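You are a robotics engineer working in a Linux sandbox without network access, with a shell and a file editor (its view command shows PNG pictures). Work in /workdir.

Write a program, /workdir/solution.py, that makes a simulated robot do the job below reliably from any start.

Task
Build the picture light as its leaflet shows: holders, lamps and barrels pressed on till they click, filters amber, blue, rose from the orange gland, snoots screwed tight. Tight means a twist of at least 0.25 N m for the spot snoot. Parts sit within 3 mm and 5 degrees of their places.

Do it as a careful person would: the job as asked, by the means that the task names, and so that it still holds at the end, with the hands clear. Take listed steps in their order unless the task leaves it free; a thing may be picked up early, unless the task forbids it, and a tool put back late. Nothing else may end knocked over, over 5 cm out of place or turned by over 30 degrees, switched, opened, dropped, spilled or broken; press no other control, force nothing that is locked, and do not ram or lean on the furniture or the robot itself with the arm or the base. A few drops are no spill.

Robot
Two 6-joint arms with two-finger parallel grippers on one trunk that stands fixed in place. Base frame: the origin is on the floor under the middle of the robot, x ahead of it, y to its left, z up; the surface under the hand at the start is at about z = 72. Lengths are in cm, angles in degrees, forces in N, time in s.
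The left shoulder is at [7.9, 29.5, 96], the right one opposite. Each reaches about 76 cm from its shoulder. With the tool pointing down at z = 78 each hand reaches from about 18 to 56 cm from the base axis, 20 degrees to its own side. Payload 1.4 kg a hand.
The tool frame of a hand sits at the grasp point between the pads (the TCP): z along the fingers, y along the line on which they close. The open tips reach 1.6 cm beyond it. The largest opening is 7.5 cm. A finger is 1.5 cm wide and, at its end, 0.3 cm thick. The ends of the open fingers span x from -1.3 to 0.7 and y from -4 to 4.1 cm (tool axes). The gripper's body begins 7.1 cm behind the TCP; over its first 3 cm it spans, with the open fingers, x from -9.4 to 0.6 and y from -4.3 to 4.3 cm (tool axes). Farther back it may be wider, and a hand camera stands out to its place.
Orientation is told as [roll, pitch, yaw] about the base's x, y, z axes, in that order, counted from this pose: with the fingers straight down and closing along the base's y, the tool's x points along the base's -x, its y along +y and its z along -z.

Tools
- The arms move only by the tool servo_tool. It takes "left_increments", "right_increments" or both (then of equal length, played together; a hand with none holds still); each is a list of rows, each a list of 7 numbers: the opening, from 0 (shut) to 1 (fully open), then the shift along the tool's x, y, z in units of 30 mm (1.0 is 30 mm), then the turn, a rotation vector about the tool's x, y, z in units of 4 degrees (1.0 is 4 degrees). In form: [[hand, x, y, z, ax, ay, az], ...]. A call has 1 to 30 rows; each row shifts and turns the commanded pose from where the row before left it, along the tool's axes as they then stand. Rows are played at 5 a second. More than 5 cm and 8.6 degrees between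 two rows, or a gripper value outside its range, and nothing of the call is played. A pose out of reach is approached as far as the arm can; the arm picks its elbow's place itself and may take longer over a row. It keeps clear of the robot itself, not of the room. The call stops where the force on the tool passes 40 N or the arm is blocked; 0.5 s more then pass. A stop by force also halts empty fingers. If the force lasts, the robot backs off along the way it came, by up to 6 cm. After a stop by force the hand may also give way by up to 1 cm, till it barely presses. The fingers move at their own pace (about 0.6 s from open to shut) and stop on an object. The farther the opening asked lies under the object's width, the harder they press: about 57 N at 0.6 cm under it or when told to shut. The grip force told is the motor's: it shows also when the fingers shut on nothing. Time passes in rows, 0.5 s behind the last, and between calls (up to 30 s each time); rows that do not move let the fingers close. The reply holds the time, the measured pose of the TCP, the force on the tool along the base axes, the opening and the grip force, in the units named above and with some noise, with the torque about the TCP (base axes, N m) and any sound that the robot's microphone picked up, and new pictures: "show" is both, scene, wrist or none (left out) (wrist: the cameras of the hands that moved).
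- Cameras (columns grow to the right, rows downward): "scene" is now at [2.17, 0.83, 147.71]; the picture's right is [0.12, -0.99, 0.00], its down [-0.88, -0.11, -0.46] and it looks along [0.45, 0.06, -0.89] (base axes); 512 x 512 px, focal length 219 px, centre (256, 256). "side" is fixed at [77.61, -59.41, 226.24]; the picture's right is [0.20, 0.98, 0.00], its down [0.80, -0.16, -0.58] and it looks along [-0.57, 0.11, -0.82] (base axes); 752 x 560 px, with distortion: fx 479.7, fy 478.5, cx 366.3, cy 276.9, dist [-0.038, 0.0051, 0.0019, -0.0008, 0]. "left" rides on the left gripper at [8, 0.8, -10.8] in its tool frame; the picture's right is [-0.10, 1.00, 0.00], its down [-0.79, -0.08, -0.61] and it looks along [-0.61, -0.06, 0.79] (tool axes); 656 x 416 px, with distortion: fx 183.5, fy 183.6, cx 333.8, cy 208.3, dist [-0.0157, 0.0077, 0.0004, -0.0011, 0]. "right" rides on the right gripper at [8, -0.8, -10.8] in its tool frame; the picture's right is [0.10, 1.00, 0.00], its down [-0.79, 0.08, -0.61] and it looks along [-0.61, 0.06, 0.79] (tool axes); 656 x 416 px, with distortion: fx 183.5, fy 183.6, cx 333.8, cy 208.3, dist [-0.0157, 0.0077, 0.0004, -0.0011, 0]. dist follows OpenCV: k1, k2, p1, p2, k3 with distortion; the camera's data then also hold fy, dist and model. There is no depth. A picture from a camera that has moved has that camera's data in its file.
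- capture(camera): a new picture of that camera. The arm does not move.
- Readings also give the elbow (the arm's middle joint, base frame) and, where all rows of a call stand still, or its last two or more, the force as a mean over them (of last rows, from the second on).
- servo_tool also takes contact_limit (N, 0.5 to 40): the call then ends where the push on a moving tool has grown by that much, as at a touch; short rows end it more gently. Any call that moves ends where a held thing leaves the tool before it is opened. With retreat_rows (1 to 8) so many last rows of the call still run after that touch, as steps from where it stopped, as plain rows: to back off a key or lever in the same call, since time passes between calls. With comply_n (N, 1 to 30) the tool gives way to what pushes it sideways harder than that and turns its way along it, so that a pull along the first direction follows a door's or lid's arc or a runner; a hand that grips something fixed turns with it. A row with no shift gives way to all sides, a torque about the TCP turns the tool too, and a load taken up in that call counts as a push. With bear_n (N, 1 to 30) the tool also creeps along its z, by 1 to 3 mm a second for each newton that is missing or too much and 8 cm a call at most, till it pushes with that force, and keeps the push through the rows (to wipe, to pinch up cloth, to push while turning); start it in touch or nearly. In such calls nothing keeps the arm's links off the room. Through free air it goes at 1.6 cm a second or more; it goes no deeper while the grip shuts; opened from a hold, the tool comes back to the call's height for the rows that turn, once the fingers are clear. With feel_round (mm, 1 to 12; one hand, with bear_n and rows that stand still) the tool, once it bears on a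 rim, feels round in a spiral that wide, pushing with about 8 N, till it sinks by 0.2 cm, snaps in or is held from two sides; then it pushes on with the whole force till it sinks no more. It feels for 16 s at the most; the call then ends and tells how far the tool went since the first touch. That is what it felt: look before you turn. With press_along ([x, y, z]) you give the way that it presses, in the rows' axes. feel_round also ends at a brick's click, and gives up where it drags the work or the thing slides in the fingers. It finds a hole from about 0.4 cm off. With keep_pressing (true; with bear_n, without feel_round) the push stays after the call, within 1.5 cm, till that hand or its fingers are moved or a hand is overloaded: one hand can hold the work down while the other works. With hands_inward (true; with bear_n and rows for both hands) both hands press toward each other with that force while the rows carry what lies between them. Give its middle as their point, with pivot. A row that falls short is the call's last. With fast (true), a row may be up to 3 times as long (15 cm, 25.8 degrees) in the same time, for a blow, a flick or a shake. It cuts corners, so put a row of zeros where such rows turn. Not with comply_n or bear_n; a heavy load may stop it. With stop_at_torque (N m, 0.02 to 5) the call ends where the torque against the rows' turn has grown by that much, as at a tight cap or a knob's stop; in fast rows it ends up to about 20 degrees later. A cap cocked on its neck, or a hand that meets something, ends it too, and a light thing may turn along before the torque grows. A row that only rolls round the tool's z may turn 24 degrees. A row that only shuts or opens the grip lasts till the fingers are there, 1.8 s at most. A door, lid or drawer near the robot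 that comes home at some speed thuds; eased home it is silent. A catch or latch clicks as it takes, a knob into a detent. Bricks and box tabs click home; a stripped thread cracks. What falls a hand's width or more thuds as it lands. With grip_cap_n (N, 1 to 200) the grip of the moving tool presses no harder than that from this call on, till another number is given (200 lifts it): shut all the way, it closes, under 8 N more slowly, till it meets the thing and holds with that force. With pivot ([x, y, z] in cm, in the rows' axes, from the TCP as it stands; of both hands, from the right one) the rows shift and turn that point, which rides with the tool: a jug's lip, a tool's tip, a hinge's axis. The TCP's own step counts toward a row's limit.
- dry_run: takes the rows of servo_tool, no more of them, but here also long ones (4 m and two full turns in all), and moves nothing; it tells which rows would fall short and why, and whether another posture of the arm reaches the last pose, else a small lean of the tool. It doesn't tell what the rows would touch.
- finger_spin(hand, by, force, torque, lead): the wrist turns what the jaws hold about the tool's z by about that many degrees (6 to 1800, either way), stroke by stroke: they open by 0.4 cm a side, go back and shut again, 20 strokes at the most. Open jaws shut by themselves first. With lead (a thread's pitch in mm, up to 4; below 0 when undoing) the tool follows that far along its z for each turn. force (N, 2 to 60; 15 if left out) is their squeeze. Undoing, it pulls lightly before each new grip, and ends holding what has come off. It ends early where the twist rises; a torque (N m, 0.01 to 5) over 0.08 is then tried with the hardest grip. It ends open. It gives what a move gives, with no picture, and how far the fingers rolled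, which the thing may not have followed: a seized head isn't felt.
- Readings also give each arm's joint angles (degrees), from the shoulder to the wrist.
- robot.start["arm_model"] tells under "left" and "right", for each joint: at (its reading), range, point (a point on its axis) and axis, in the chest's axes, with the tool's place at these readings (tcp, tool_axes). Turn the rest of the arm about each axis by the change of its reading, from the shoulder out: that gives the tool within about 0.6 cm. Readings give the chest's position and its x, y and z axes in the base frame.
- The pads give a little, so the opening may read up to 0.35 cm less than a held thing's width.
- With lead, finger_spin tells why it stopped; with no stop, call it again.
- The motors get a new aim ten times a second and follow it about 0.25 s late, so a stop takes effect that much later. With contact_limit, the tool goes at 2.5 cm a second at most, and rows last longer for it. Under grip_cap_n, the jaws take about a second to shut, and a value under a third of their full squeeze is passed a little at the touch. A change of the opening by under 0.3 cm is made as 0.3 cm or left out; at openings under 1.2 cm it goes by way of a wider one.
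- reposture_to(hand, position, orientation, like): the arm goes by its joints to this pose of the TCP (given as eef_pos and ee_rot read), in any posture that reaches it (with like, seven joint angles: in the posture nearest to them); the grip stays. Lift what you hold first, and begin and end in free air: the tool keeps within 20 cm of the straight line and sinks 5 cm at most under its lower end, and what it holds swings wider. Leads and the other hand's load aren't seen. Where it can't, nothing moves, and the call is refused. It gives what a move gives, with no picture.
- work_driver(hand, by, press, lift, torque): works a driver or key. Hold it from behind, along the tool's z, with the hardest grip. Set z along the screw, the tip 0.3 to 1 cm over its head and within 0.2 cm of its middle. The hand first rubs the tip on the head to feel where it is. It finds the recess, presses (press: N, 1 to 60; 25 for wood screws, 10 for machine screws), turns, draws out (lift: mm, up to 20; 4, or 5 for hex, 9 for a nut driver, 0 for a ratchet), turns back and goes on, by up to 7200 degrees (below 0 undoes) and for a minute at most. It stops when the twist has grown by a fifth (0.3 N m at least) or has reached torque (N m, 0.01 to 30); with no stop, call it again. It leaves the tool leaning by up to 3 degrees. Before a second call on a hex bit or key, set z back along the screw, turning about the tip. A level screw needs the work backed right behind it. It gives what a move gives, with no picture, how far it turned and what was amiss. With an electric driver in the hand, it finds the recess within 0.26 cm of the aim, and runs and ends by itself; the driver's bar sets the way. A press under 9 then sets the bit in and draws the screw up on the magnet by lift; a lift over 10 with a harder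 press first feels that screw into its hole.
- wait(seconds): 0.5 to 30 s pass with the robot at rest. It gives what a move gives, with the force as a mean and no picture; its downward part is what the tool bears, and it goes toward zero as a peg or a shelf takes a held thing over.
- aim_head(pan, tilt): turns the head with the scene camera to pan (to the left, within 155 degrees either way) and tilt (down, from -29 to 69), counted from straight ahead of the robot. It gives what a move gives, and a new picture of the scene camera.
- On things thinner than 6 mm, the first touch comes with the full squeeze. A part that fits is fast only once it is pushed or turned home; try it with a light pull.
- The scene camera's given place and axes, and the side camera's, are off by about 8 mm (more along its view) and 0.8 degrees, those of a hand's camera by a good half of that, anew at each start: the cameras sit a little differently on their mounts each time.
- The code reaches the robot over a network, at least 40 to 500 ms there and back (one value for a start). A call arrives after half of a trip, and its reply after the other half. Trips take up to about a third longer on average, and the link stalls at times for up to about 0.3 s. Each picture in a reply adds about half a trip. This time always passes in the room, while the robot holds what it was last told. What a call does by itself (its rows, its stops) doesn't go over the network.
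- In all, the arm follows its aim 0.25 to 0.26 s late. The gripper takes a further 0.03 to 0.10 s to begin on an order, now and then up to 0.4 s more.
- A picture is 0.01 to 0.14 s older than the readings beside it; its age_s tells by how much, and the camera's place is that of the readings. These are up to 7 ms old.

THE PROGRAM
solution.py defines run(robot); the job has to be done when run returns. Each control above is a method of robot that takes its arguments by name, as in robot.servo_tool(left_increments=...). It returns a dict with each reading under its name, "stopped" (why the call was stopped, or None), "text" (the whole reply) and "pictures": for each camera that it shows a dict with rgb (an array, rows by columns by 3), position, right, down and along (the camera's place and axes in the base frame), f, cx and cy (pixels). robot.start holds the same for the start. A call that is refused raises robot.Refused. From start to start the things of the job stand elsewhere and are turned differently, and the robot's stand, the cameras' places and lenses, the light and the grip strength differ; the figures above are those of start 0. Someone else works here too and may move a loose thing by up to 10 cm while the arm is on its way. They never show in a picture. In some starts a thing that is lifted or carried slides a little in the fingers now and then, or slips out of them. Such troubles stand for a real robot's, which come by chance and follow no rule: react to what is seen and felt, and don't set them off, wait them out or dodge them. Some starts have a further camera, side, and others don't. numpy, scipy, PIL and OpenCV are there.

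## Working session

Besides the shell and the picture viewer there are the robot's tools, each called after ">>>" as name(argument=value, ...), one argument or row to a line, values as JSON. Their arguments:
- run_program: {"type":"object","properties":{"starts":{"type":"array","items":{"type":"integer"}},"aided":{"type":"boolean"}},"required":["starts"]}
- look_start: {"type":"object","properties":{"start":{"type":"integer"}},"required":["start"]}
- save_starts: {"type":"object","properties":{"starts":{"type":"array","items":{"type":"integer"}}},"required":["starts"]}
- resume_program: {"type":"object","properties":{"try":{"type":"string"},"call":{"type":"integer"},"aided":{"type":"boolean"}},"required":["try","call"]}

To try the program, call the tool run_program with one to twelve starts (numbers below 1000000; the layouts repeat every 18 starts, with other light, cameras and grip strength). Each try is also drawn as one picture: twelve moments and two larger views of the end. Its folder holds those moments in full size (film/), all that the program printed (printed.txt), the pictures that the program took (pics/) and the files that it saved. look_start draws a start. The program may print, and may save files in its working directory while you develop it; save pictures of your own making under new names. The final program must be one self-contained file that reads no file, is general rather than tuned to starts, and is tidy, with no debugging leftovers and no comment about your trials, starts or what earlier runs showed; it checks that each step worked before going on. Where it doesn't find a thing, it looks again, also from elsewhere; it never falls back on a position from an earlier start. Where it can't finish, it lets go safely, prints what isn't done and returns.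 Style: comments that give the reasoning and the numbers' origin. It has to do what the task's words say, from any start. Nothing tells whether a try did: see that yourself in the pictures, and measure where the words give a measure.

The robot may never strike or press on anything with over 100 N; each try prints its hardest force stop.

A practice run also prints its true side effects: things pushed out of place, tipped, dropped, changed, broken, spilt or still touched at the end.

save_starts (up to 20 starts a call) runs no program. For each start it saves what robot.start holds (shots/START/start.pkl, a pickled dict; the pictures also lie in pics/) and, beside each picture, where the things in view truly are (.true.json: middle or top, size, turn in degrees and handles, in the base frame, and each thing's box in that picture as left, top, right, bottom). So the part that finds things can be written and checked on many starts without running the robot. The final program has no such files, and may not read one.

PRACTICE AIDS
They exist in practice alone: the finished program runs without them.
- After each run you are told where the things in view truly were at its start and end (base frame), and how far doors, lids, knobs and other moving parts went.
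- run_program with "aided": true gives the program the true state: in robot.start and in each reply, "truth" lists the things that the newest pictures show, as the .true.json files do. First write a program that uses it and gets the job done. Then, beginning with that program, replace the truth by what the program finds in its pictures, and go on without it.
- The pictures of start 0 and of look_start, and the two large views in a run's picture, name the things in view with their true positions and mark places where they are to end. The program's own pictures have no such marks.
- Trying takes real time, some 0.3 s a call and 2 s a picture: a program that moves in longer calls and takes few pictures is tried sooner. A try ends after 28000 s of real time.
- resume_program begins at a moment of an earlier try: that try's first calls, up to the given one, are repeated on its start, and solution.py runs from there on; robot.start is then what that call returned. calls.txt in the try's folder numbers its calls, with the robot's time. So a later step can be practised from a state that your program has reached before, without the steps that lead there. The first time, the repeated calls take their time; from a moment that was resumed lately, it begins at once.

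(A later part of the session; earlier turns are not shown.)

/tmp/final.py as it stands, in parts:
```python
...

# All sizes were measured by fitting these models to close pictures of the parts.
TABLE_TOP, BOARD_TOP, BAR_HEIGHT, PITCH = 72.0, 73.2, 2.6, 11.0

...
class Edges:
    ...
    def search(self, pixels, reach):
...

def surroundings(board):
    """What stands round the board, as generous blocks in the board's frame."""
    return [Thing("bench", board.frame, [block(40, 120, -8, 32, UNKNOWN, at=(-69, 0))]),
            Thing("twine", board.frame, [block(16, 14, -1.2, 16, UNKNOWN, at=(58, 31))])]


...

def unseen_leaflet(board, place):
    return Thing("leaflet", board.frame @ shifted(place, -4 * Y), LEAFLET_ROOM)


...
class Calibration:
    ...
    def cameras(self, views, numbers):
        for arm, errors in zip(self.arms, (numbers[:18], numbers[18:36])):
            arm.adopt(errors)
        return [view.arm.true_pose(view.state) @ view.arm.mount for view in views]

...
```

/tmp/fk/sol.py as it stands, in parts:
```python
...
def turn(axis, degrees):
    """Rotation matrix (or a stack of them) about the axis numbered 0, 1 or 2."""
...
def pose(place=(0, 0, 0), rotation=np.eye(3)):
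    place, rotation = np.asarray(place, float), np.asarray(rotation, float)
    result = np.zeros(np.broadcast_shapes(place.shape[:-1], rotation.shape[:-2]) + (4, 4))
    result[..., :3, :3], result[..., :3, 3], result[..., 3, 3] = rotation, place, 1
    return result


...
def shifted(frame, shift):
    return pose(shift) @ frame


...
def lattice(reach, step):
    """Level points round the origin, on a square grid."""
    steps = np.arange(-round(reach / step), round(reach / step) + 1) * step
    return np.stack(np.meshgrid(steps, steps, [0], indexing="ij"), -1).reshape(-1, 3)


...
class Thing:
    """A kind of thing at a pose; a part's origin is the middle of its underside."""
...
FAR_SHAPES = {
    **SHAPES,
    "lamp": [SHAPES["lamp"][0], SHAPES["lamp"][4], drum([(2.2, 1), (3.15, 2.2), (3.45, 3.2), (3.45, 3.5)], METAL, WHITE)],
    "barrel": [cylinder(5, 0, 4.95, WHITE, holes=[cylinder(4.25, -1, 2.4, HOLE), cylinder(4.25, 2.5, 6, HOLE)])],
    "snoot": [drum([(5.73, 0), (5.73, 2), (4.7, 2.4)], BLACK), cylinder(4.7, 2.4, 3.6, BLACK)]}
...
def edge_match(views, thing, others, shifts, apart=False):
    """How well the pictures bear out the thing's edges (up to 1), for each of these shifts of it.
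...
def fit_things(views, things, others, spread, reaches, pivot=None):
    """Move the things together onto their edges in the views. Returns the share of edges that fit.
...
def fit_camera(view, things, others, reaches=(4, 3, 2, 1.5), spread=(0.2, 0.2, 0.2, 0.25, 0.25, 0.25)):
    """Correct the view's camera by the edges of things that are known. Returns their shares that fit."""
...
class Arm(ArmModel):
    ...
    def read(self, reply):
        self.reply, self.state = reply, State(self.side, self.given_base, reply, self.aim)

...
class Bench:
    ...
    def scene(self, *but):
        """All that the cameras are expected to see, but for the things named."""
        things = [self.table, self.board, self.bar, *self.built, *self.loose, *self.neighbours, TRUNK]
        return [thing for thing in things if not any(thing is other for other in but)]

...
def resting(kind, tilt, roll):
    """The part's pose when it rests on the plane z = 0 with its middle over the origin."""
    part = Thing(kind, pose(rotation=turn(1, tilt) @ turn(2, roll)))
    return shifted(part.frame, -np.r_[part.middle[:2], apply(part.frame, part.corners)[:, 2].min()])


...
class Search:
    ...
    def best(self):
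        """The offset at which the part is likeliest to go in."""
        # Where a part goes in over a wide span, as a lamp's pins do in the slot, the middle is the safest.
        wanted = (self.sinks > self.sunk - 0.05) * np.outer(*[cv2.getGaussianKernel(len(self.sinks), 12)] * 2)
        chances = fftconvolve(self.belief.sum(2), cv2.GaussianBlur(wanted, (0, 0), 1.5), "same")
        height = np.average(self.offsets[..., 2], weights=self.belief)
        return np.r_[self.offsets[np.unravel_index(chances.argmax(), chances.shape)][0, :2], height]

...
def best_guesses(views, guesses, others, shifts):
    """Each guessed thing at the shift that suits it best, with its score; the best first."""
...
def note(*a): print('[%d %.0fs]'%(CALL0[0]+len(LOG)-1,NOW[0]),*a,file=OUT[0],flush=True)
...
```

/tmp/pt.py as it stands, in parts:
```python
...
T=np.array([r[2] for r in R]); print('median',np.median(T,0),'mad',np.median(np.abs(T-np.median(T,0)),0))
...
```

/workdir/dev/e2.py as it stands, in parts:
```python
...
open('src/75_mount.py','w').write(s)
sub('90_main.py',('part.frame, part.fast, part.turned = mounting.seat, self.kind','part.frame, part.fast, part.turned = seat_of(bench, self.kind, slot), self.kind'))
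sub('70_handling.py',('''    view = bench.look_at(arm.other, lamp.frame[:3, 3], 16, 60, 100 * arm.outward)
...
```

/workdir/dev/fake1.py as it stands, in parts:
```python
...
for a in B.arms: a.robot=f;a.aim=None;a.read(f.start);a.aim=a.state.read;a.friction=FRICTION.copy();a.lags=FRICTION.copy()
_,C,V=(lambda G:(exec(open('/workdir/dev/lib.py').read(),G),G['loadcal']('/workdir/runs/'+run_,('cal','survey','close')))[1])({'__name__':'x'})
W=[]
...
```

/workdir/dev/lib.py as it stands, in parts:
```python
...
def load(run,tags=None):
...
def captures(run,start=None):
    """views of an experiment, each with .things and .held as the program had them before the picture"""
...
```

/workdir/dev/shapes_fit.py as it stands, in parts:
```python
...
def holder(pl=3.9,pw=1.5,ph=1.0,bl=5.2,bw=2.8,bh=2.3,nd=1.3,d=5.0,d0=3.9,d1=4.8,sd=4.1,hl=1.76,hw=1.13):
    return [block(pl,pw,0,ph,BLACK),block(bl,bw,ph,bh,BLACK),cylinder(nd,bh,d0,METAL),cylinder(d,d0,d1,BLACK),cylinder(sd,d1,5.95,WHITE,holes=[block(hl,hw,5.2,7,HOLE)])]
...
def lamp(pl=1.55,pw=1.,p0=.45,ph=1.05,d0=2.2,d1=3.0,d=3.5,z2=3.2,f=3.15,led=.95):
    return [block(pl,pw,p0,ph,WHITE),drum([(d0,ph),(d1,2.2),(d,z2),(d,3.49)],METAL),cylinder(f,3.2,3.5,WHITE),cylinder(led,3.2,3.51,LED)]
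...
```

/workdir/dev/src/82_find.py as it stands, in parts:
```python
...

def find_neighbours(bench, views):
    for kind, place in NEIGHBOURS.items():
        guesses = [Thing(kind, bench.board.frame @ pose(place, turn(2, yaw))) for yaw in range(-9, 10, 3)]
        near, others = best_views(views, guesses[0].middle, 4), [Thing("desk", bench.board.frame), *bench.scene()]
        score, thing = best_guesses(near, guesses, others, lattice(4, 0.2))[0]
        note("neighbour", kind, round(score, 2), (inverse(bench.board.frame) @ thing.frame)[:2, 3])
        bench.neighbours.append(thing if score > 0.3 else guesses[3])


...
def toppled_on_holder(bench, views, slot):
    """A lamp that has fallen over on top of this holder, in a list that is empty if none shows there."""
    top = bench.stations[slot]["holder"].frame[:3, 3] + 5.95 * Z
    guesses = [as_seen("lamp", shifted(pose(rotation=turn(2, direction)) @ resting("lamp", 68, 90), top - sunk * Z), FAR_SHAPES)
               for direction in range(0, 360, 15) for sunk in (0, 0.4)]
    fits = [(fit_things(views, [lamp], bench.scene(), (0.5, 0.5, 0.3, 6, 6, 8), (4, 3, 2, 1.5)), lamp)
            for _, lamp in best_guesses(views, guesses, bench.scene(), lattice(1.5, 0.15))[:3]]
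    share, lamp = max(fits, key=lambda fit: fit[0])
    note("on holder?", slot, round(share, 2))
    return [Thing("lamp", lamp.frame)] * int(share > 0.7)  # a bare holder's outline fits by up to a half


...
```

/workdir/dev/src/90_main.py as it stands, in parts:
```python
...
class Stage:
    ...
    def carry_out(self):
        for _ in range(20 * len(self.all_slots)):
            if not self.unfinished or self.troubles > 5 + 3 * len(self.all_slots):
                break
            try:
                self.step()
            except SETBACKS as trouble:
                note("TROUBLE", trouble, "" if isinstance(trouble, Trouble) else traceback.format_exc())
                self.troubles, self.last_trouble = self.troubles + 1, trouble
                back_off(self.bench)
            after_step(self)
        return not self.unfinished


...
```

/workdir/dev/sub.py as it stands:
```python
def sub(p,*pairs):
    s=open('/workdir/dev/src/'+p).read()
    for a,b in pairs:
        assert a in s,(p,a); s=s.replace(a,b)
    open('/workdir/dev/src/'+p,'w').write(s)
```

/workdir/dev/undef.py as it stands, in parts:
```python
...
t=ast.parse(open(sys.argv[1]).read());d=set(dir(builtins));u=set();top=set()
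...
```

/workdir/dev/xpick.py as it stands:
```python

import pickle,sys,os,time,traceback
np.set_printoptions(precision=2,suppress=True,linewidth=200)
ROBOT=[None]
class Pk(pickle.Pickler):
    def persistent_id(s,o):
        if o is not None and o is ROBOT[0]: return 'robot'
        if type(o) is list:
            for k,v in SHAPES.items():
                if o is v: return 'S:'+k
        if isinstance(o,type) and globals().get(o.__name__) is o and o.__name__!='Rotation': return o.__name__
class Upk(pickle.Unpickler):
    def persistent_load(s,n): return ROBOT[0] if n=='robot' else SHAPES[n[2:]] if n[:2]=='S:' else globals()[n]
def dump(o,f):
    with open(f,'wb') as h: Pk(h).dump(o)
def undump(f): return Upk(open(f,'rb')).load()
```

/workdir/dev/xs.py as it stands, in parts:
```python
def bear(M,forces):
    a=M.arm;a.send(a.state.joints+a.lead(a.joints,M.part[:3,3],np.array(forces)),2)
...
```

```bash
cd /workdir; export OMP_NUM_THREADS=1; python3 - <<'E'
import pickle
exec(open('/workdir/dev/lib.py').read())
log=pickle.load(open('runs/047_start124/log.pkl','rb'))
for i in range(169,186):
    e=log[i];r=e['rep'];print(i,e.get('name',e.get('call')),r.get('stopped'),r.get('right_eef_pos'),r.get('right_ee_rot'),r.get('right_contact_force'),[l for l in r.get('text','').split('\n') if 'reach' in l or 'short' in l][:1])
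E
cat > /tmp/lie2.py <<'E'
import sys,re,time
exec(open('/workdir/dev/lib.py').read())
for run,a,b in (('046_start114',355,363),('047_start122',358,366),('047_start122',375,385),('047_start131',266,277)):
  V=[v for v in captures(run) if a<=v.i<=b];th=V[0].things
  for v in V: fit_camera(v,[t for t in th if t.kind in('bar','board')],th)
  for h in [t for t in th if t.kind=='holder']:
    top=h.frame[:3,3]+5.95*Z
    if any(t.kind=='lamp' and np.linalg.norm(t.middle-top)<3 for t in th): continue
    gs=[Thing('lamp',shifted(pose(rotation=turn(2,d))@resting('lamp',68,90),top-dz*Z),FAR_SHAPES['lamp']) for d in range(0,360,15) for dz in (0,0.4)]
    res=[(fit_things(V,[g],th,(0.5,0.5,0.3,6,6,8),(4,3,2,1.5)),g) for s,g in best_guesses(V,gs,th,lattice(1.5,0.15))[:3]]
    sh,g=max(res,key=lambda r:r[0]);oth=[t for t in th if t is not h]
    bare=edge_match(V,Thing('holder',h.frame,h.solids[4:]),oth,lattice(.2,.1),apart=True)[0]
    cov=edge_match(V,Thing('holder',h.frame,h.solids[4:]),oth+[g],lattice(.2,.1),apart=True)[0]
    print(run,len(V),top.round(0),'share',round(sh,2),'edge',edge_match(V,g,th,lattice(.2,.1),apart=True)[0].round(2),'bare',bare.round(2),'covered',cov.round(2))
E
python3 /tmp/lie2.py
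```

```text
169 None None None None None ['every row is in reach']
170 None None [29.71, -13.22, 80.64] [-0.6, -13.3, -63.8] [-0.3, 0.7, 9.8] []
171 None None None None None ['every row is in reach']
172 None None None None None []
173 None None [29.64, -12.79, 78.34] [-2.8, -14.8, -62.9] [-4.9, 0.6, 26.6] []
174 None None [29.75, -12.97, 84.63] [-2.6, -15.0, -62.4] [-0.8, 1.1, -2.4] []
175 None None None None None ['every row is in reach']
176 None None [29.98, -3.68, 80.2] [1.8, -12.5, -42.0] [-1.7, -3.1, 0.5] []
177 None None None None None ['every row is in reach']
178 None None None None None []
179 None None [30.41, -3.76, 79.13] [-0.9, 22.0, -42.1] [-9.1, -6.6, 17.0] []
180 None None [30.44, -3.77, 85.37] [-0.6, 22.0, -41.9] [-0.9, -0.2, -2.8] []
181 None None None None None ['every row is in reach']
182 None None [31.03, -15.97, 80.38] [0.8, 20.1, 93.3] [-0.8, 0.0, 1.4] []
183 None None None None None ['every row is in reach']
184 None None None None None []
185 None None [31.28, -15.69, 76.63] [1.3, 20.4, 94.1] [-0.6, -0.9, 2.8] []
046_start114 3 [53.  8. 81.] share 0.49 edge 0.54 bare 0.75 covered 0.55
046_start114 3 [53. -3. 81.] share 0.85 edge 0.55 bare 0.39 covered 0.45
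046_start114 3 [ 52. -14.  81.] share 0.31 edge 0.47 bare 0.73 covered 0.55
047_start122 3 [46. 10. 81.] share 0.42 edge 0.43 bare 0.72 covered 0.51
047_start122 3 [46. -1. 81.] share 0.45 edge 0.39 bare 0.67 covered 0.36
047_start122 3 [ 46. -12.  81.] share 0.74 edge 0.51 bare 0.44 covered 0.17
047_start122 3 [46. 10. 81.] share 0.67 edge 0.56 bare 0.52 covered 0.33
047_start122 3 [46. -1. 81.] share 0.44 edge 0.55 bare 0.66 covered 0.31
047_start122 3 [ 46. -12.  81.] share 0.47 edge 0.48 bare 0.71 covered 0.43
047_start131 3 [ 43. -12.  81.] share 0.67 edge 0.54 bare 0.43 covered 0.33
```

```bash
cd /workdir; cat > /tmp/e3.py <<'E'
exec(open('/workdir/dev/sub.py').read())
sub('82_find.py',
('''    top = bench.stations[slot]["holder"].frame[:3, 3] + 5.95 * Z
''','''    holder = bench.stations[slot]["holder"]
    socket, top = Thing("holder", holder.frame, holder.solids[4:]), holder.frame[:3, 3] + 5.95 * Z
'''),
('''    note("on holder?", slot, round(share, 2))
    return [Thing("lamp", lamp.frame)] * int(share > 0.7)  # a bare holder's outline fits by up to a half
''','''    # A bare socket's outline may pass for a lamp's; but then the edges that the lamp would hide show best.
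    bare, covered = (edge_match(views, socket, bench.scene(holder) + more, lattice(0.2, 0.1), apart=True)[0] for more in ([], [lamp]))
    note("on holder?", slot, round(share, 2), round(bare, 2), round(covered, 2))
    return [Thing("lamp", lamp.frame)] * int(share > 0.7 and covered > bare - 0.05)
'''))
E
python3 /tmp/e3.py; cat dev/strip.py; cat dev/src/00_head.py dev/src/50_calib.py dev/src/80_survey.py
```

```text
"""strip.py OUT: the final single file from dev/src."""
import glob,re,sys,ast
src=''.join(open(f).read() for f in sorted(glob.glob('/workdir/dev/src/*.py')))
out=[]
for l in src.split('\n'):
    s=l.strip()
    if s.startswith(('note(','TAG[0]','after_step(')): continue
    out.append(l)
src='\n'.join(out)
src=src.replace("""            q = fit_things([view], self.stack, [*bench.scene(), held], (0.12, 0.12, 0.04, 1.5, 1.5, 1.5),
""","""            fit_things([view], self.stack, [*bench.scene(), held], (0.12, 0.12, 0.04, 1.5, 1.5, 1.5),
""")
ast.parse(src)
for w in ('note(','TAG','pickle','truth','checkpoint','tz(','traceback'):
    if re.search(r'\b'+re.escape(w),src): print('LEFT',w)
open(sys.argv[1],'w').write(src)
print(len(src.split('\n')),'lines; longest',max(map(len,src.split('\n'))))
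"""Build the three-spot picture light with two soft arms and their hand cameras."""
from collections import namedtuple
from contextlib import suppress
from functools import cached_property
from itertools import islice, permutations, product

import cv2
import numpy as np
from scipy.optimize import linprog
from scipy.signal import fftconvolve
from scipy.spatial import ConvexHull
from scipy.spatial.transform import Rotation


# ---------------------------------------------------------------------------
# Finding the bar and the board, and with them the arms' errors
# ---------------------------------------------------------------------------

BARE_BOARD = Thing("board", pose([40, 0, BOARD_TOP]), [block(200, 200, -1, 0, WOOD)])


def flat_pose(numbers):
    return pose([numbers[0], numbers[1], BOARD_TOP], turn(2, numbers[2]))


def ground(height, cell=0.5):
    """A grid of points at this height over all that the arms can reach."""
    return np.stack(np.meshgrid(np.arange(5, 85, cell), np.arange(-70, 70, cell), [height],
                                indexing="ij"), -1)[:, :, 0]


def wood_and_white(view, points):
    """Which of the points show wood, which white, and which lie in the picture at all."""
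    pixels = view.pixels(points)
    seen = view.inside(pixels)
    red, green, blue = np.moveaxis(view.sample(pixels) + 1, -1, 0)
    # Under all casts the board's blue is 0.4 to 0.65 of its red; the floor has less green.
    wood = seen & (blue < 0.72 * red) & (blue > 0.33 * red) & (green > 0.72 * red)
    white = seen & (blue > 0.78 * red) & (green > (np.median(green[wood]) if wood.any() else 255))
    return wood, white, seen


def best_match(points, layers, size):
    """Lay a pattern on the grid at all places and turns; gives the best score and its pose.

    Each layer is (evidence, weight, function that tells the pattern's cells from how far
    they lie along and across). Both patterns lie roughly across the robot.
    """
    cell = points[1, 0, 0] - points[0, 0, 0]
    span = np.arange(-int(size / cell), int(size / cell) + 1) * cell
    offsets = np.stack(np.meshgrid(span, span, indexing="ij"), -1)
    matches = []
    for yaw in np.arange(-114, -65, 1.5):
        along, across = np.abs(np.moveaxis(offsets @ turn(2, yaw)[:2, :2], -1, 0))
        masks = [cells(along, across) for _, _, cells in layers]
        score = sum(cv2.filter2D(evidence.astype(np.float32), -1, weight * mask / mask.sum(), borderType=0)
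                    for (evidence, weight, _), mask in zip(layers, masks))
        matches.append((score.max(), *points[np.unravel_index(score.argmax(), score.shape)][:2], yaw))
    return max(matches)[0], np.array(max(matches)[1:])


def spot_bar(view):
    """How well and where this view shows the bar: a white strip with three slots, amid wood."""
    points = ground(BOARD_TOP + BAR_HEIGHT)
    wood, white, seen = wood_and_white(view, points)
    return best_match(points, [
        (1.0 * white - wood, 1, lambda x, y: (x < 16.5) & (y < 3.4)),
        (1.0 * wood - white, 1, lambda x, y: (x < 20) & (y < 7.5) & ((x > 17.5) | (y > 5))),
        (seen & ~white, 0.7, lambda x, y: (x < 16) & (y < 0.8) & (np.abs(wrapped(x, PITCH)) < 1.8))], 22)


def spot_board(views):
    """Where the views together have the board: a field of wood with none round it."""
    points = ground(BOARD_TOP)
    woods, _, seen = np.sum([wood_and_white(view, points) for view in views], 0)
    share = woods / np.maximum(seen, 1)
    return best_match(points, [
        (share, 1, lambda x, y: (x < 39.6) & (y < 15.8) & (y > 13)),
        (share, 1, lambda x, y: (x < 39.6) & (y < 15.8) & (x > 37)),
        (share, -1, lambda x, y: (x < 39.6) & (y < 18.5) & (y > 15.8)),
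        (share, -1, lambda x, y: (x < 42.5) & (y < 15.8) & (x > 39.6))], 48)[1]


class Calibration:
    """Fits both arms' errors and the places of the bar and the board to the pictures."""

    def __init__(self, arms):
        self.arms = arms
        self.bar, self.board = (Thing(kind, pose()) for kind in ("bar", "board"))
        self.numbers = np.r_[ArmModel.USUAL, ArmModel.USUAL, np.zeros(6)]
        self.spread = np.r_[ArmModel.SPREAD, ArmModel.SPREAD, [10.0] * 6]

    def cameras(self, views, numbers):
        for arm, errors in zip(self.arms, (numbers[:18], numbers[18:36])):
            arm.adopt(errors)
        return [view.arm.true_pose(view.state) @ view.arm.mount for view in views]

    def improve(self, views, misses, scale):
        prior = np.r_[ArmModel.USUAL, ArmModel.USUAL, self.numbers[36:]]
        self.numbers = robust_step(misses, self.numbers, self.spread, scale, prior)
        self.cameras([], self.numbers)
        self.bar.frame, self.board.frame = flat_pose(self.numbers[36:39]), flat_pose(self.numbers[39:])
        for view in views:
            view.place()

    def begin(self, views):
        """A first fit, from the outlines. Tells whether each arm saw the bar twice."""
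        scores, places = (np.array(column) for column in zip(*map(spot_bar, views)))
        # A full match scores 2.7. Before this fit, true matches agree within some 7 cm.
        agreeing = (np.linalg.norm(places[:, None, :2] - places[:, :2], axis=-1) < 7) & (scores > 1)
        chosen = agreeing[np.argmax(agreeing @ scores)]
        spotted = [(view, place) for view, place, good in zip(views, places, chosen) if good]
        if any(sum(view.arm is arm for view, _ in spotted) < 2 for arm in self.arms):
            return False
        self.numbers[36:39] = np.median(places[chosen], 0)
        slots = np.array([[-PITCH, 0, BAR_HEIGHT], [PITCH, 0, BAR_HEIGHT]])
        targets = np.array([view.pixels(apply(flat_pose(place), slots)) for view, place in spotted])

        def misses(numbers):
            points = apply(flat_pose(numbers[36:39]), slots)
            cameras = self.cameras([view for view, _ in spotted], numbers)
            return (np.array([view.pixels(points, camera)
                              for (view, _), camera in zip(spotted, cameras)]) - targets).ravel()

        for scale in (15, 8, 5, 5):
            self.improve(views, misses, scale)
        self.refine(views, (8, 6, 4, 3), [self.bar])
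        self.numbers[39:] = spot_board(views)
        self.board.frame = flat_pose(self.numbers[39:])
        self.refine(views, (9, 7, 5, 4, 3, 2), [self.bar, self.board])
        return True

    def refine(self, views, reaches, things, others=()):
        """Fit the edges of the bar, or of bar and board; gives each view's share that fits."""
        around = [*others, self.bar, self.board if self.board in things else BARE_BOARD]
        for reach in reaches:
            edges = [[Edges(view, thing, around, reach, 6) for thing in things] for view in views]

            def by_view(numbers):
                frames = flat_pose(numbers[36:39]), flat_pose(numbers[39:])
                cameras = self.cameras(views, numbers)
                return [np.concatenate([own.misses(frame, camera) for own, frame in zip(pair, frames)])
                        for pair, camera in zip(edges, cameras)]

            self.improve(views, lambda numbers: np.concatenate(by_view(numbers)), max(reach / 2.5, 0.7))
        return np.array([np.sum(np.abs(misses) < 1) / max(sum(own.shown for own in pair), 1)
                         for misses, pair in zip(by_view(self.numbers), edges)])

# ---------------------------------------------------------------------------
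# The first look at the bench
# ---------------------------------------------------------------------------

# Place, lean and yaw of the left hand (mirrored for the right). Together they show all
# that lies in reach, and they bend each joint differently, which tells the offsets apart.
FIRST_LOOKS = [(30, 30, 92, 0, 10), (40, 28, 93, 15, -55), (33, 16, 90, -5, -80), (30, 8, 93, 5, -15), (41, 4, 91, 25, 25)]

# Places on the board (to the hand's side, ahead) with lean and yaw; the last two are for the boxes to the right.
OVERVIEW = [(5, -7, 0, 20), (5, 12, 15, 20), (22, 12, 15, 0), (22, -7, 0, -20), (40, -7, 0, 0), (40, 14, 15, 0),
            (52, 12, 10, -20), (52, -6, 0, -30)]


def calibrate(bench):
    """Find the bar and the board, and the arms' errors. Returns the pictures taken."""
    for arm in bench.arms:
        arm.forget_aim()
    # Till more is known, keep 10 cm over the table and off whatever stands to the far left.
    bench.around = [Thing("unseen", pose(), [block(200, 200, 60, 82, UNKNOWN), block(200, 40, 60, 102, UNKNOWN, at=(0, 66))])]
    views = []
    for further in (0, 6, -4):
        for arm in bench.arms:
            for x, y, z, lean, yaw in FIRST_LOOKS:
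                tool = leaning(arm, np.array([x + further, y * arm.outward, z]), lean + 2 * further, yaw * arm.outward)
                try:
                    bench.travel(arm, backward(arm.base, tool))
                    views.append(arm.view())
                except Trouble:
                    continue
        if bench.calibration.begin(views):
            return views
    raise Trouble("the bar was not found")


def overview(bench, aslant=0):
    """Pictures down on the whole board and its ends, one by one."""
    for arm in bench.arms[::-1]:
        for aside, ahead, lean, yaw in OVERVIEW[:6 if arm.side == "left" else 8]:
            target = apply(bench.board.frame, np.array([[-aside * arm.outward, ahead, 0]]))[0]
            view = bench.look_at(arm, target, 27, lean, yaw * arm.outward + aslant)
            if view:
                yield view


def survey(bench, views):
    """Add an overview to the pictures, and improve the calibration by it."""
    bench.around = [*surroundings(bench.board), *(unseen_leaflet(bench.board, place) for place in LEAFLETS),
                    Thing("unseen", bench.board.frame, [block(130, 40, 0, 8.5, UNKNOWN)])]
    for view in overview(bench):
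        views.append(view)
        bench.calibration.refine(views, (5, 3, 2), [bench.bar, bench.board])
    bench.calibration.refine(views, (2, 1.5), [bench.bar, bench.board])
    bench.around = [*surroundings(bench.board), *(find_leaflet(bench, views, place) for place in LEAFLETS)]
```

```bash
cd /workdir; cat dev/src/10_kin.py dev/src/20_solids.py dev/src/27_hand.py; sed -n '75,200p' dev/src/30_view.py
```

```text
# ---------------------------------------------------------------------------
# Poses and arm kinematics (cm and degrees; a pose is a 4 x 4 matrix)
# ---------------------------------------------------------------------------

X, Y, Z = np.eye(3)
FINGERS_DOWN = np.diag([-1.0, 1.0, -1.0])


def turn(axis, degrees):
    """Rotation matrix (or a stack of them) about the axis numbered 0, 1 or 2."""
    angle = np.radians(degrees)
    i, j = (axis + 1) % 3, (axis + 2) % 3
    matrix = np.zeros(np.shape(angle) + (3, 3))
    matrix[..., axis, axis] = 1
    matrix[..., i, i] = matrix[..., j, j] = np.cos(angle)
    matrix[..., j, i] = np.sin(angle)
    matrix[..., i, j] = -np.sin(angle)
    return matrix


def from_vector(degrees):
    return Rotation.from_rotvec(np.radians(degrees)).as_matrix()


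def to_vector(matrix):
    return np.degrees(Rotation.from_matrix(matrix).as_rotvec())


def pose(place=(0, 0, 0), rotation=np.eye(3)):
    place, rotation = np.asarray(place, float), np.asarray(rotation, float)
    result = np.zeros(np.broadcast_shapes(place.shape[:-1], rotation.shape[:-2]) + (4, 4))
    result[..., :3, :3], result[..., :3, 3], result[..., 3, 3] = rotation, place, 1
    return result


def inverse(frame):
    """A true inverse: by transposing, rounding errors would triple each time that a pose is corrected."""
    return np.linalg.inv(frame)


def apply(frame, points):
    return points @ np.swapaxes(frame[..., :3, :3], -1, -2) + frame[..., None, :3, 3]


def shifted(frame, shift):
    return pose(shift) @ frame


def nudged(frame, step):
    """The frame moved by step[:3] and turned about its own origin by step[3:]."""
    return pose(frame[:3, 3] + step[:3], from_vector(step[3:]) @ frame[:3, :3])


def between(first, last, share):
    rotation = from_vector(share * to_vector(last[:3, :3] @ first[:3, :3].T))
    return pose(first[:3, 3] + share * (last[:3, 3] - first[:3, 3]), rotation @ first[:3, :3])


def unit(vectors):
    return vectors / np.maximum(np.linalg.norm(vectors, axis=-1, keepdims=True), 1e-9)


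def lattice(reach, step):
    """Level points round the origin, on a square grid."""
    steps = np.arange(-round(reach / step), round(reach / step) + 1) * step
    return np.stack(np.meshgrid(steps, steps, [0], indexing="ij"), -1).reshape(-1, 3)


def wrapped(angle, period=360.0):
    return (angle + period / 2) % period - period / 2


def heading(vector):
    return np.degrees(np.arctan2(vector[..., 1], vector[..., 0]))


def angle_between(first, second):
    return np.degrees(np.arccos(np.clip(np.sum(unit(first) * unit(second), -1), -1, 1)))


# The links, read from robot.start["arm_model"] with the upper arm upright and the
# fingers down. Joints are counted alike on both arms: swing, shoulder, elbow, wrist
# pitch, wrist tilt, roll; the three pitch joints as the robot reads them.
LINKS = np.array([[0, 0, 0], [2, 0, 0], [0, 0, 26.4], [24.5, 0, 6], [0, 0, -7.4], [0, 0, 0]])
JOINT_AXES = (2, 1, 1, 1, 0, 2)
JOINT_ZERO = np.array([0, 0, 90, 90, 0, 0])
TOOL_IN_WRIST = np.array([-4.4, 0, -16.63])
# The joints' ranges less 5 degrees for the errors of the readings. The elbow stays 22
# degrees short of straight, where the robot's own solver begins to cut poses short.
JOINT_LOW = np.array([-100, -30, 36, -83, -70, -112])
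JOINT_HIGH = np.array([100, 110, 168, 83, 70, 112])


def joint_frames(base, joints):
    """The frames of the six joints and of the tool; joints may be a stack."""
    frame, frames = base, []
    for k, (link, axis) in enumerate(zip(LINKS, JOINT_AXES)):
        frame = frame @ pose(link, turn(axis, joints[..., k] - JOINT_ZERO[k]))
        frames.append(frame)
    return frames + [frame @ pose(TOOL_IN_WRIST, FINGERS_DOWN)]


def forward(base, joints):
    return joint_frames(base, np.asarray(joints, float))[-1]


def backward(base, tool):
    """Closed-form inverse kinematics, elbow up; out of reach, the elbow comes out straight."""
    tool = inverse(base) @ tool
    wrist_axes = tool[..., :3, :3] @ FINGERS_DOWN
    wrist = tool[..., :3, 3] - wrist_axes @ TOOL_IN_WRIST
    swing = heading(wrist)
    local = turn(2, -swing) @ wrist_axes
    pitch = np.arctan2(local[..., 0, 2], local[..., 2, 2])
    tilt = -np.arcsin(np.clip(local[..., 1, 2], -1, 1))
    roll = np.arctan2(local[..., 1, 0], local[..., 1, 1])
    out = np.hypot(wrist[..., 0], wrist[..., 1]) - LINKS[1, 0] - LINKS[4, 2] * np.sin(pitch)
    up = wrist[..., 2] - LINKS[4, 2] * np.cos(pitch)
    upper, fore = LINKS[2, 2], np.linalg.norm(LINKS[3])
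    bend = np.arccos(np.clip((out**2 + up**2 - upper**2 - fore**2) / (2 * upper * fore), -1, 1))
    shoulder = np.arctan2(out, up) - np.arctan2(fore * np.sin(bend), upper + fore * np.cos(bend))
    elbow = bend + np.arctan2(LINKS[3, 2], LINKS[3, 0])
    rest = np.degrees([shoulder, elbow, np.pi + pitch - shoulder - elbow, tilt, roll])
    return np.stack([swing, *rest], -1)


def joint_room(joints):
    """Degrees left to the nearest end of a joint's range (negative: out of reach)."""
    return np.minimum(joints - JOINT_LOW, JOINT_HIGH - joints).min(-1)


def jacobian(base, joints, point):
    """Shift of a point on the hand (cm) and turn of the hand (degrees) per joint degree."""
    frames = joint_frames(base, joints)
    axes = np.stack([frame[..., :3, axis] for frame, axis in zip(frames, JOINT_AXES)], -1)
    levers = np.stack([point - frame[..., :3, 3] for frame in frames[:6]], -1)
    return np.concatenate([np.radians(np.cross(axes, levers, axis=-2)), axes], -2)


def with_elbow(base, joints, elbow):
    """Joints that keep the TCP's place with this elbow angle: the hand's lean makes up for it."""
    place, joints = forward(base, joints)[:3, 3], np.r_[joints[:2], elbow, joints[3:]]
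    for _ in range(3):
        reached = forward(base, joints)[:3, 3]
        joints[[1, 3]] += np.linalg.lstsq(jacobian(base, joints, reached)[:3, [1, 3]], place - reached, rcond=None)[0]
    return joints


# ---------------------------------------------------------------------------
# Solid models: they say what a camera should see and what a hand would hit
# ---------------------------------------------------------------------------

(UNKNOWN, HAND, WOOD, RACK, TABLE, BLACK, WHITE, GREY, METAL, HOLE, LED, GLAND,
 AMBER, BLUE, ROSE, DULL, MAT) = range(17)


class Solid:
    """A convex solid round the given corners, less any convex holes."""

    def __init__(self, corners, side, top=None, holes=()):
        self.corners, self.holes = np.asarray(corners, float), list(holes)
        hull = ConvexHull(self.corners)
        _, first, face = np.unique(hull.equations.round(5) + 0.0, axis=0,
                                   return_index=True, return_inverse=True)
        self.normals, self.offsets = hull.equations[first, :3], hull.equations[first, 3]
        self.paints = np.where(self.normals[:, 2] > 0.999, side if top is None else top, side)
        self.side = side
        ends, faces = [], []
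        for i, neighbours in enumerate(hull.neighbors):
            for j in neighbours[(neighbours > i) & (face[neighbours] != face[i])]:
                ends.append(np.intersect1d(hull.simplices[i], hull.simplices[j]))
                faces.append((face[i], face[j]))
        self.edge_ends, self.edge_faces = self.corners[np.array(ends)], np.array(faces)
        low, high = self.corners.min(0), self.corners.max(0)
        self.rims = [np.clip(hole.edge_ends[np.all(beyond, 1)], low, high) for hole in self.holes
                     for beyond in (hole.edge_ends[:, :, 2] > high[2], hole.edge_ends[:, :, 2] < low[2])]
        self.middle = (low + high) / 2
        self.radius = np.linalg.norm(self.corners - self.middle, axis=1).max()

    def crossing(self, eye, rays):
        """Where rays from the eye enter and leave the solid, and the face they enter by."""
        slope = rays @ self.normals.T
        reach = -(self.normals @ eye + self.offsets) / np.where(np.abs(slope) < 1e-9, 1e-9, slope)
        entering = np.where(slope < -1e-9, reach, -np.inf)
        return entering.max(1), np.where(slope >= -1e-9, reach, np.inf).min(1), entering.argmax(1)

    def hit(self, eye, rays):
        near, far, face = self.crossing(eye, rays)
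        paint = self.paints[face]
        for hole in self.holes:
            start, end, _ = hole.crossing(eye, rays)
            inside = (start <= near) & (near < end)
            near, paint = np.where(inside, end, near), np.where(inside, hole.side, paint)
        return np.where((near < far) & (near > 0), near, np.inf), paint

    def distance(self, points):
        """A lower bound of the distance from the solid (negative inside)."""
        return (points @ self.normals.T + self.offsets).max(-1)

    def edges(self, eye):
        """The ends of the edges that may show from the eye."""
        facing = (self.normals @ eye + self.offsets > 0)[self.edge_faces]
        paints = self.paints[self.edge_faces]
        shown = (facing[:, 0] != facing[:, 1]) | (facing[:, 0] & (paints[:, 0] != paints[:, 1]))
        flat = np.abs(self.edge_ends[:, 0, 2] - self.edge_ends[:, 1, 2]) < 1e-6
        return np.concatenate([self.edge_ends[shown | (facing.any(1) & flat)], *self.rims])


def block(length, width, low, high, side, top=None, holes=(), at=(0, 0)):
    corners = [(at[0] + x * length / 2, at[1] + y * width / 2, z)
               for x in (-1, 1) for y in (-1, 1) for z in (low, high)]
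    return Solid(corners, side, top, holes)


def drum(rings, side, top=None, holes=(), sides=24):
    """A solid of revolution through rings of (diameter, height)."""
    angles = np.arange(sides) * 2 * np.pi / sides
    # The polygon's sides and corners lie equally far inside and outside the circle.
    scale = 1 / (1 + np.cos(np.pi / sides))
    corners = [(diameter * scale * np.cos(a), diameter * scale * np.sin(a), z)
               for diameter, z in rings for a in angles]
    return Solid(corners, side, top, holes)


def cylinder(diameter, low, high, side, top=None, holes=()):
    return drum([(diameter, low), (diameter, high)], side, top, holes)


class Thing:
    """A kind of thing at a pose; a part's origin is the middle of its underside."""

    def __init__(self, kind, frame, solids=None):
        self.kind, self.frame = kind, frame
        self.solids = SHAPES[kind] if solids is None else solids
        self.corners = np.concatenate([solid.corners for solid in self.solids])

    def at(self, frame):
        return Thing(self.kind, frame, self.solids)

    @property
    def middle(self):
        return (self.frame @ np.r_[(self.corners.min(0) + self.corners.max(0)) / 2, 1])[:3]

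    def distance(self, points):
        local = (points - self.frame[:3, 3]) @ self.frame[:3, :3]
        return np.min([solid.distance(local) for solid in self.solids], 0)


def clearance(points, things, radii=0.0, enough=3.0):
    """The room that each set of points (or balls) has from the things, up to `enough`."""
    flat, radii = points.reshape(-1, 3), np.broadcast_to(radii, points.shape[:-1]).ravel()
    room = np.full(len(flat), float(enough))
    span = enough + radii.max(initial=0)
    low, high = flat.min(0, initial=np.inf) - span, flat.max(0, initial=-np.inf) + span
    for thing in things:
        corners = apply(thing.frame, thing.corners)
        if np.any(corners.min(0) > high) or np.any(corners.max(0) < low):
            continue
        outside = np.maximum(corners.min(0) - flat, flat - corners.max(0)).max(1)
        near = np.flatnonzero(outside - radii < room)
        if len(near):
            distance = np.maximum(thing.distance(flat[near]), outside[near])
            room[near] = np.minimum(room[near], distance - radii[near])
    return room.reshape(points.shape[:-1]).min(-1)


def cast(eye, rays, things):
    """Distance, paint and number of the thing that each unit ray meets first."""
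    depth = np.full(len(rays), np.inf)
    paint, owner = np.full(len(rays), UNKNOWN), np.full(len(rays), -1)
    for number, thing in enumerate(things):
        axes = thing.frame[:3, :3]
        own_eye, own_rays = (eye - thing.frame[:3, 3]) @ axes, rays @ axes
        for solid in thing.solids:
            towards = solid.middle - own_eye
            aimed = np.flatnonzero(towards @ towards - np.maximum(own_rays @ towards, 0)**2
                                   < solid.radius**2)
            if len(aimed):
                near, colour = solid.hit(own_eye, own_rays[aimed])
                closer = near < depth[aimed]
                chosen = aimed[closer]
                depth[chosen], paint[chosen], owner[chosen] = near[closer], colour[closer], number
    return depth, paint, owner


FULL_OPENING = 7.5
FINGER = np.array([(0.7, 0, 1.6), (-0.9, 0, 1.6), (0.7, 0.35, 1.6), (-0.9, 0.35, 1.6),
                   (0.7, 0, -7), (0.7, 2.4, -6), (-9.3, 0, -5.8), (-9.3, 2.4, -5.8)])
HAND_BODY = [block(10, 9.6, -10.1, -7.1, HAND, at=(-4.4, 0)), block(6.4, 6.4, -20, -10, HAND, at=(-4.4, 0)),
             block(3, 3.6, -13.4, -9.8, HAND, at=(8.6, 0)), block(9, 2, -13.6, -11.6, HAND, at=(3, 0))]


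def hand_solids(width):
    return [Solid((FINGER + [0, width / 2, 0]) * [1, side, 1], HAND) for side in (-1, 1)] + HAND_BODY


def outline(solids, spacing):
    """Points along the edges of the solids."""
    points = [np.linspace(first, last, int(np.linalg.norm(last - first) / spacing) + 2)
              for solid in solids for first, last in solid.edge_ends]
    points = np.concatenate(points)
    return points[np.sort(np.unique(np.round(points / (0.25 * spacing)), axis=0, return_index=True)[1])]


FINGER_POINTS = outline([Solid(FINGER, HAND)], 1.5)
# Besides the edges, the body's face between the fingers, which a part could poke into.
BODY_POINTS = np.concatenate([outline(HAND_BODY, 3.0), [(x, y, -7.1) for x in (-6, -3) for y in (-1.6, 1.6)]])


def finger_points(width):
    finger = FINGER_POINTS + [0, width / 2, 0]
    return np.concatenate([finger, finger * [1, -1, 1]])


def hand_points(width):
    return np.concatenate([finger_points(width), BODY_POINTS])


# The upper arm, forearm and wrist, each in the frame of the joint that it follows.
LIMBS = {1: [block(8, 9, -4, 30, HAND)],
         2: [block(31, 8, -3, 10, HAND, at=(12.5, 0))],
         3: [block(8, 9, -11, 4, HAND)],
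         4: [block(9, 7, -6, 4, HAND)]}
LIMB_BALLS = {2: np.array([[16, 0, 6], [20, 0, 6]]), 3: np.array([[0, 0, 0], [0, 0, -4]]), 4: np.zeros((1, 3))}
    def rays(self, pixels):
        wanted = (pixels - self.centre) / self.focal
        flat = wanted.copy()
        for _ in range(5):
            flat += 0.9 * (wanted - self.bent(flat))
        return unit(np.concatenate([flat, np.ones(flat.shape[:-1] + (1,))], -1)) @ self.camera[:3, :3].T

    def inside(self, pixels, border=0):
        return np.all((pixels >= border) & (pixels <= self.size - 1 - border), -1)

    def sample(self, pixels):
        spots = pixels.reshape(len(pixels), -1, 2).astype(np.float32)
        values = cv2.remap(self.rgb.astype(np.float32), spots, None, cv2.INTER_CUBIC,
                           borderMode=cv2.BORDER_REPLICATE)
        return values.reshape(pixels.shape[:-1] + (3,))


class Edges:
    """The model edges of a thing that show in a view, and where the picture has them."""

    def __init__(self, view, thing, others, reach, spacing=3.0):
        self.view = view
        self.points, self.normals, self.change = self.expected(view, thing, others, spacing)
        self.shown = len(self.points)
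        self.targets, self.peaks = np.zeros((0, 2)), np.zeros(0)
        if self.shown:
            self.search(view.pixels(apply(thing.frame, self.points)), reach)

    @staticmethod
    def expected(view, thing, others, spacing):
        own_eye = (view.eye - thing.frame[:3, 3]) @ thing.frame[:3, :3]
        ends = np.concatenate([solid.edges(own_eye) for solid in thing.solids])
        along = ends[:, 1] - ends[:, 0]
        distance = np.linalg.norm(ends.mean(1) - own_eye, axis=1)
        counts = np.linalg.norm(along, axis=1) / distance * view.focal[0] / spacing
        counts = np.clip(np.round(counts), 1, 60).astype(int)
        edge = np.repeat(np.arange(len(ends)), counts)
        share = (np.arange(len(edge)) - np.repeat(np.cumsum(counts) - counts, counts) + 0.5) / counts[edge]
        points = ends[edge, 0] + share[:, None] * along[edge]
        placed = apply(thing.frame, points)
        pixels = view.pixels(placed)
        tangent = view.pixels(apply(thing.frame, points + 0.02 * unit(along[edge]))) - pixels
        keep = view.inside(pixels, 4)
        points, placed, pixels = points[keep], placed[keep], pixels[keep]
        normals = unit(tangent[keep][:, ::-1] * [1, -1])
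        # An edge counts if it is the nearest thing on its ray, with one paint on either
        # side of it for some pixels, so that no neighbouring edge draws it aside.
        steps = np.array([-1.8, -0.3, 0.3, 1.8])
        rays = view.rays((pixels + steps[:, None, None] * normals).reshape(-1, 2))
        things = [thing, view.hand, *(other for other in others if other is not thing)]
        depth, paint, owner = (a.reshape(4, -1) for a in cast(view.eye, rays, things))
        nearest = np.minimum(depth[1], depth[2])
        keep = ((np.abs(nearest - np.linalg.norm(placed - view.eye, axis=1)) < 0.015 * nearest + 0.1)
                & (paint[1] != paint[2]) & (paint[0] == paint[1]) & (paint[2] == paint[3])
                & ~(paint == HAND).any(0) & (owner[1:3] == 0).any(0))
        return points[keep], normals[keep], CONTRASTS[paint[1], paint[2]][keep]

    def search(self, pixels, reach):
        steps = np.arange(-reach - 1, reach + 1.1, 0.5)
        across = steps[:, None, None] * self.normals[:, None, None]
        sideways = np.array([-1, 0, 1])[:, None] * (self.normals[:, ::-1] * [1, -1])[:, None, None]
        profile = self.view.sample(pixels[:, None, None] + across + sideways).mean(2)
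        slope = profile[:, 2:] - profile[:, :-2]
        known = np.isfinite(self.change[:, :1])
        strength = np.where(known, np.sum(slope * np.nan_to_num(self.change)[:, None], -1),
                            np.linalg.norm(slope, axis=-1))
        left, middle, right = strength[:, :-2], strength[:, 1:-1], strength[:, 2:]
        peaks = np.where((middle >= left) & (middle > right), middle, 0)
        best = np.argmax(peaks * np.exp(-0.5 * (steps[2:-2] / reach)**2), 1)
        left, middle, right, peak = (a[np.arange(len(best)), best] for a in (left, middle, right, peaks))
        offset = steps[2:-2][best] + 0.25 * (right - left) / np.maximum(2 * middle - left - right, 1e-6)
        found = peak > 9  # grey levels a pixel; the grain stays under this
        self.points, self.normals, self.peaks = self.points[found], self.normals[found], peak[found]
        self.targets = pixels[found] + offset[found, None] * self.normals

    def misses(self, frame, camera=None):
        """How many pixels the edges of the thing at this pose lie off those found."""
        return np.sum((self.view.pixels(apply(frame, self.points), camera) - self.targets) * self.normals, -1)


def robust_step(misses, start, spread, scale, prior=None):
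    """Improve the numbers in `start` so that misses(numbers), in pixels, gets small.

    Misses over `scale` count less and less. The numbers are drawn to `prior` (else to
    where they begin) within `spread`.
    """
    numbers = np.array(start, float)
    prior = numbers.copy() if prior is None else prior
    now = misses(numbers)
    slopes = np.stack([misses(numbers + step) - now for step in 1e-3 * np.eye(len(numbers))], 1) / 1e-3
    step = np.zeros(len(numbers))
    for _ in range(6):
        # An edge point is good to 0.3 px, but neighbours err together: count it as 1 px.
        weights = 1 / (1 + ((now + slopes @ step) / scale)**2)**2
        weights *= min(1.0, 1.0 / scale)**2
        step = -np.linalg.solve((slopes.T * weights) @ slopes + np.diag(1 / spread**2),
                                (slopes.T * weights) @ now + (numbers - prior) / spread**2)
    return numbers + step
```

```bash
cd /workdir; cat > /tmp/e4.py <<'E'
exec(open('/workdir/dev/sub.py').read())
sub('00_head.py',
('''"""Build the three-spot picture light with two soft arms and their hand cameras."""
''','''"""Build the three-spot picture light with two soft arms and their hand cameras.

The hand cameras first find the bar and the board, which also tells the arms' own errors, and
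then each part, by fitting solid models to the edges in the pictures. The parts go on in the
leaflet's order. Each step is checked before the next: holders, lamps and barrels by their click,
filters by a look at their height and tilt, snoots by the twist that they bear. After a setback
the program looks again and plans anew.
"""
'''))
sub('25_shapes.py',
('''# All sizes were measured by fitting these models to close pictures of the parts.
''','''# ---------------------------------------------------------------------------
# The shapes of the things and of the robot
# ---------------------------------------------------------------------------

# All sizes were measured by fitting these models to close pictures of the parts.
'''))
sub('27_hand.py',
('''FULL_OPENING = 7.5
''','''# The hand in the tool frame, from the gripper's data and its outline in its own camera.
FULL_OPENING = 7.5
'''))
sub('48_travel.py',
('''def surroundings(board):''','''
# ---------------------------------------------------------------------------
# Travelling clear of the room and of the robot itself
# ---------------------------------------------------------------------------

def surroundings(board):'''),
('''def unseen_leaflet(board, place):
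''','''def unseen_leaflet(board, place):
    """The room to keep out of while a leaflet has not been seen: as if it stood as near as it can."""
'''))
sub('82_find.py',
('''def find_neighbours(bench, views):
''','''def find_neighbours(bench, views):
    """Fit the boxes next to the board. The room of one that hardly shows is kept out of all the same."""
'''))
sub('90_main.py',
('''                self.troubles, self.last_trouble = self.troubles + 1, trouble
''','''                print(f"Setback with the {self.kind}: {trouble}.")
                self.troubles, self.last_trouble = self.troubles + 1, trouble
'''))
E
python3 /tmp/e4.py; python3 - <<'E'
s=open('/workdir/dev/strip.py').read()
s=s.replace('''ast.parse(src)
''','''src=src.replace("""(0.12, 0.12, 0.04, 1.5, 1.5, 1.5),
                       (6, 4, 3""","""(0.12, 0.12, 0.04, 1.5, 1.5, 1.5),
                       (6, 4, 3""")
src=re.sub(r'\\n{4,}','\\n\\n\\n',src)
src=re.sub(r'([^\\n])\\n\\n(# -{20,}\\n#)',r'\\1\\n\\n\\n\\2',src)
src=re.sub(r'([^\\n-])\\n\\n(def |class )',r'\\1\\n\\n\\n\\2',src)
src=src.rstrip('\\n')+'\\n'
ast.parse(src)
''')
open('/workdir/dev/strip.py','w').write(s)
E
python3 dev/strip.py /tmp/final.py; python3 dev/undef.py /tmp/final.py; python3 - <<'E'
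import ast,re
src=open('/tmp/final.py').read();T=ast.parse(src)
for f in ast.walk(T):
    if isinstance(f,ast.FunctionDef):
        st={n.id for n in ast.walk(f) if isinstance(n,ast.Name) and isinstance(n.ctx,ast.Store)}|{a.arg for a in f.args.args}
        ld={n.id for n in ast.walk(f) if isinstance(n,ast.Name) and isinstance(n.ctx,ast.Load)}
        u=st-ld-{'_','self'}
        if u: print('unused in',f.name,u)
names=[n.name for n in ast.walk(T) if isinstance(n,(ast.FunctionDef,ast.ClassDef))]+[t.id for n in T.body if isinstance(n,ast.Assign) for tt in n.targets for t in ast.walk(tt) if isinstance(t,ast.Name)]
print('once:',[n for n in set(names) if len(re.findall(r'\b'+n+r'\b',src))<2])
L=src.split('\n');print('long',[(i+1,len(l)) for i,l in enumerate(L) if len(l)>130])
print([l.strip() for l in L if re.search(r'#.*\b(start|trial|run|tries|earlier)s?\b',l)])
E
```

```text
2727 lines; longest 145
undefined []
once: []
long [(329, 132), (785, 145), (887, 132), (897, 135), (1262, 134), (1596, 133), (1891, 139), (2013, 131), (2269, 136), (2283, 132), (2402, 133), (2433, 135), (2452, 134)]
['# The links, read from robot.start["arm_model"] with the upper arm upright and the', "# A mirror's outline may or may not show, and in any colour; but it must run the right way.", '# The true joints differ from the read ones by an offset, found anew at each start, and by', 'if miss[2] > 0.6 + 0.4 * part.tries:  # failed tries may have swung the part in the fingers']
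```

```bash
cd /workdir; for n in 329 785 887 897 1262 1596 1891 2013 2269 2283 2402 2433 2452; do sed -n "${n}p" /tmp/final.py; done
```

```text
    "leaflet": [Solid([(x, y + back, z) for x in (-21.25, 21.25) for y, z in ((0, -1.1), (16, 25.3)) for back in (0, 0.1)], WHITE)],
            aims = np.r_[aims, aims[-1] + np.outer(np.linspace(0.25, 1, 4), self.lead(path[-1], forward(self.base, path[-1])[:3, 3], -push * Z))]
LEAFLET_ROOM = [Solid([(x, y, z) for x in (-23.5, 23.5) for y, z in ((-0.9, -1.2), (15.6, 26.2), (30, 26.2), (30, -1.2))], UNKNOWN)]
TRUNK = Thing("trunk", pose(), [block(32, 86, 79.3, 85.5, HAND), *(block(21.6, 8, 80, 100.5, HAND, at=(0, y)) for y in (-29.5, 29.5))])
    return grips[clearance(apply(grips, outline(SHAPES[kind], 1.2) if kind == "holder" else Thing(kind, pose()).corners), [hand]) > 0]
    merits = np.minimum(joint_room(choices), 12) - 0.5 * heights[:, None] - 0.03 * np.abs(choices - arm.joints).max(-1) - 99 * ~roomy
        go_above(self.bench, arm, self.entry @ inverse(arm.held.grip), 4 + LAMP_TOP * bool(proud), HARDEST if self.kind in CLICKING else 8)
                options += [(costs[low:high + 1].max() + 30 / (high - low - 1), self.arm, self.lean, swings[high], swings[low + 1])
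    rests = [(tilt, roll) for tilt, roll, _ in RESTS[kind]] + {"holder": [], "lamp": [(45, 90), (90, 90), (97, 0)]}.get(kind, [(20, 0)])
    ends = np.array([min(corners[end], key=lambda corner: corner[2]) for end in (part.corners[:, 2] < 0.9, part.corners[:, 2] > 3)])
    return fitted(bench, (bench.look_at(arm, place, distance, lean + more, out + yaw) for more, yaw in ((0, -70), (25, 0), (0, 70))))
        part = best_guesses(views, [Thing(kind, nudged(seat, np.array(step))) for step in steps], bench.scene(), lattice(1, 0.1))[0][1]
    bare, covered = (edge_match(views, socket, bench.scene(holder) + more, lattice(0.2, 0.1), apart=True)[0] for more in ([], [lamp]))
```

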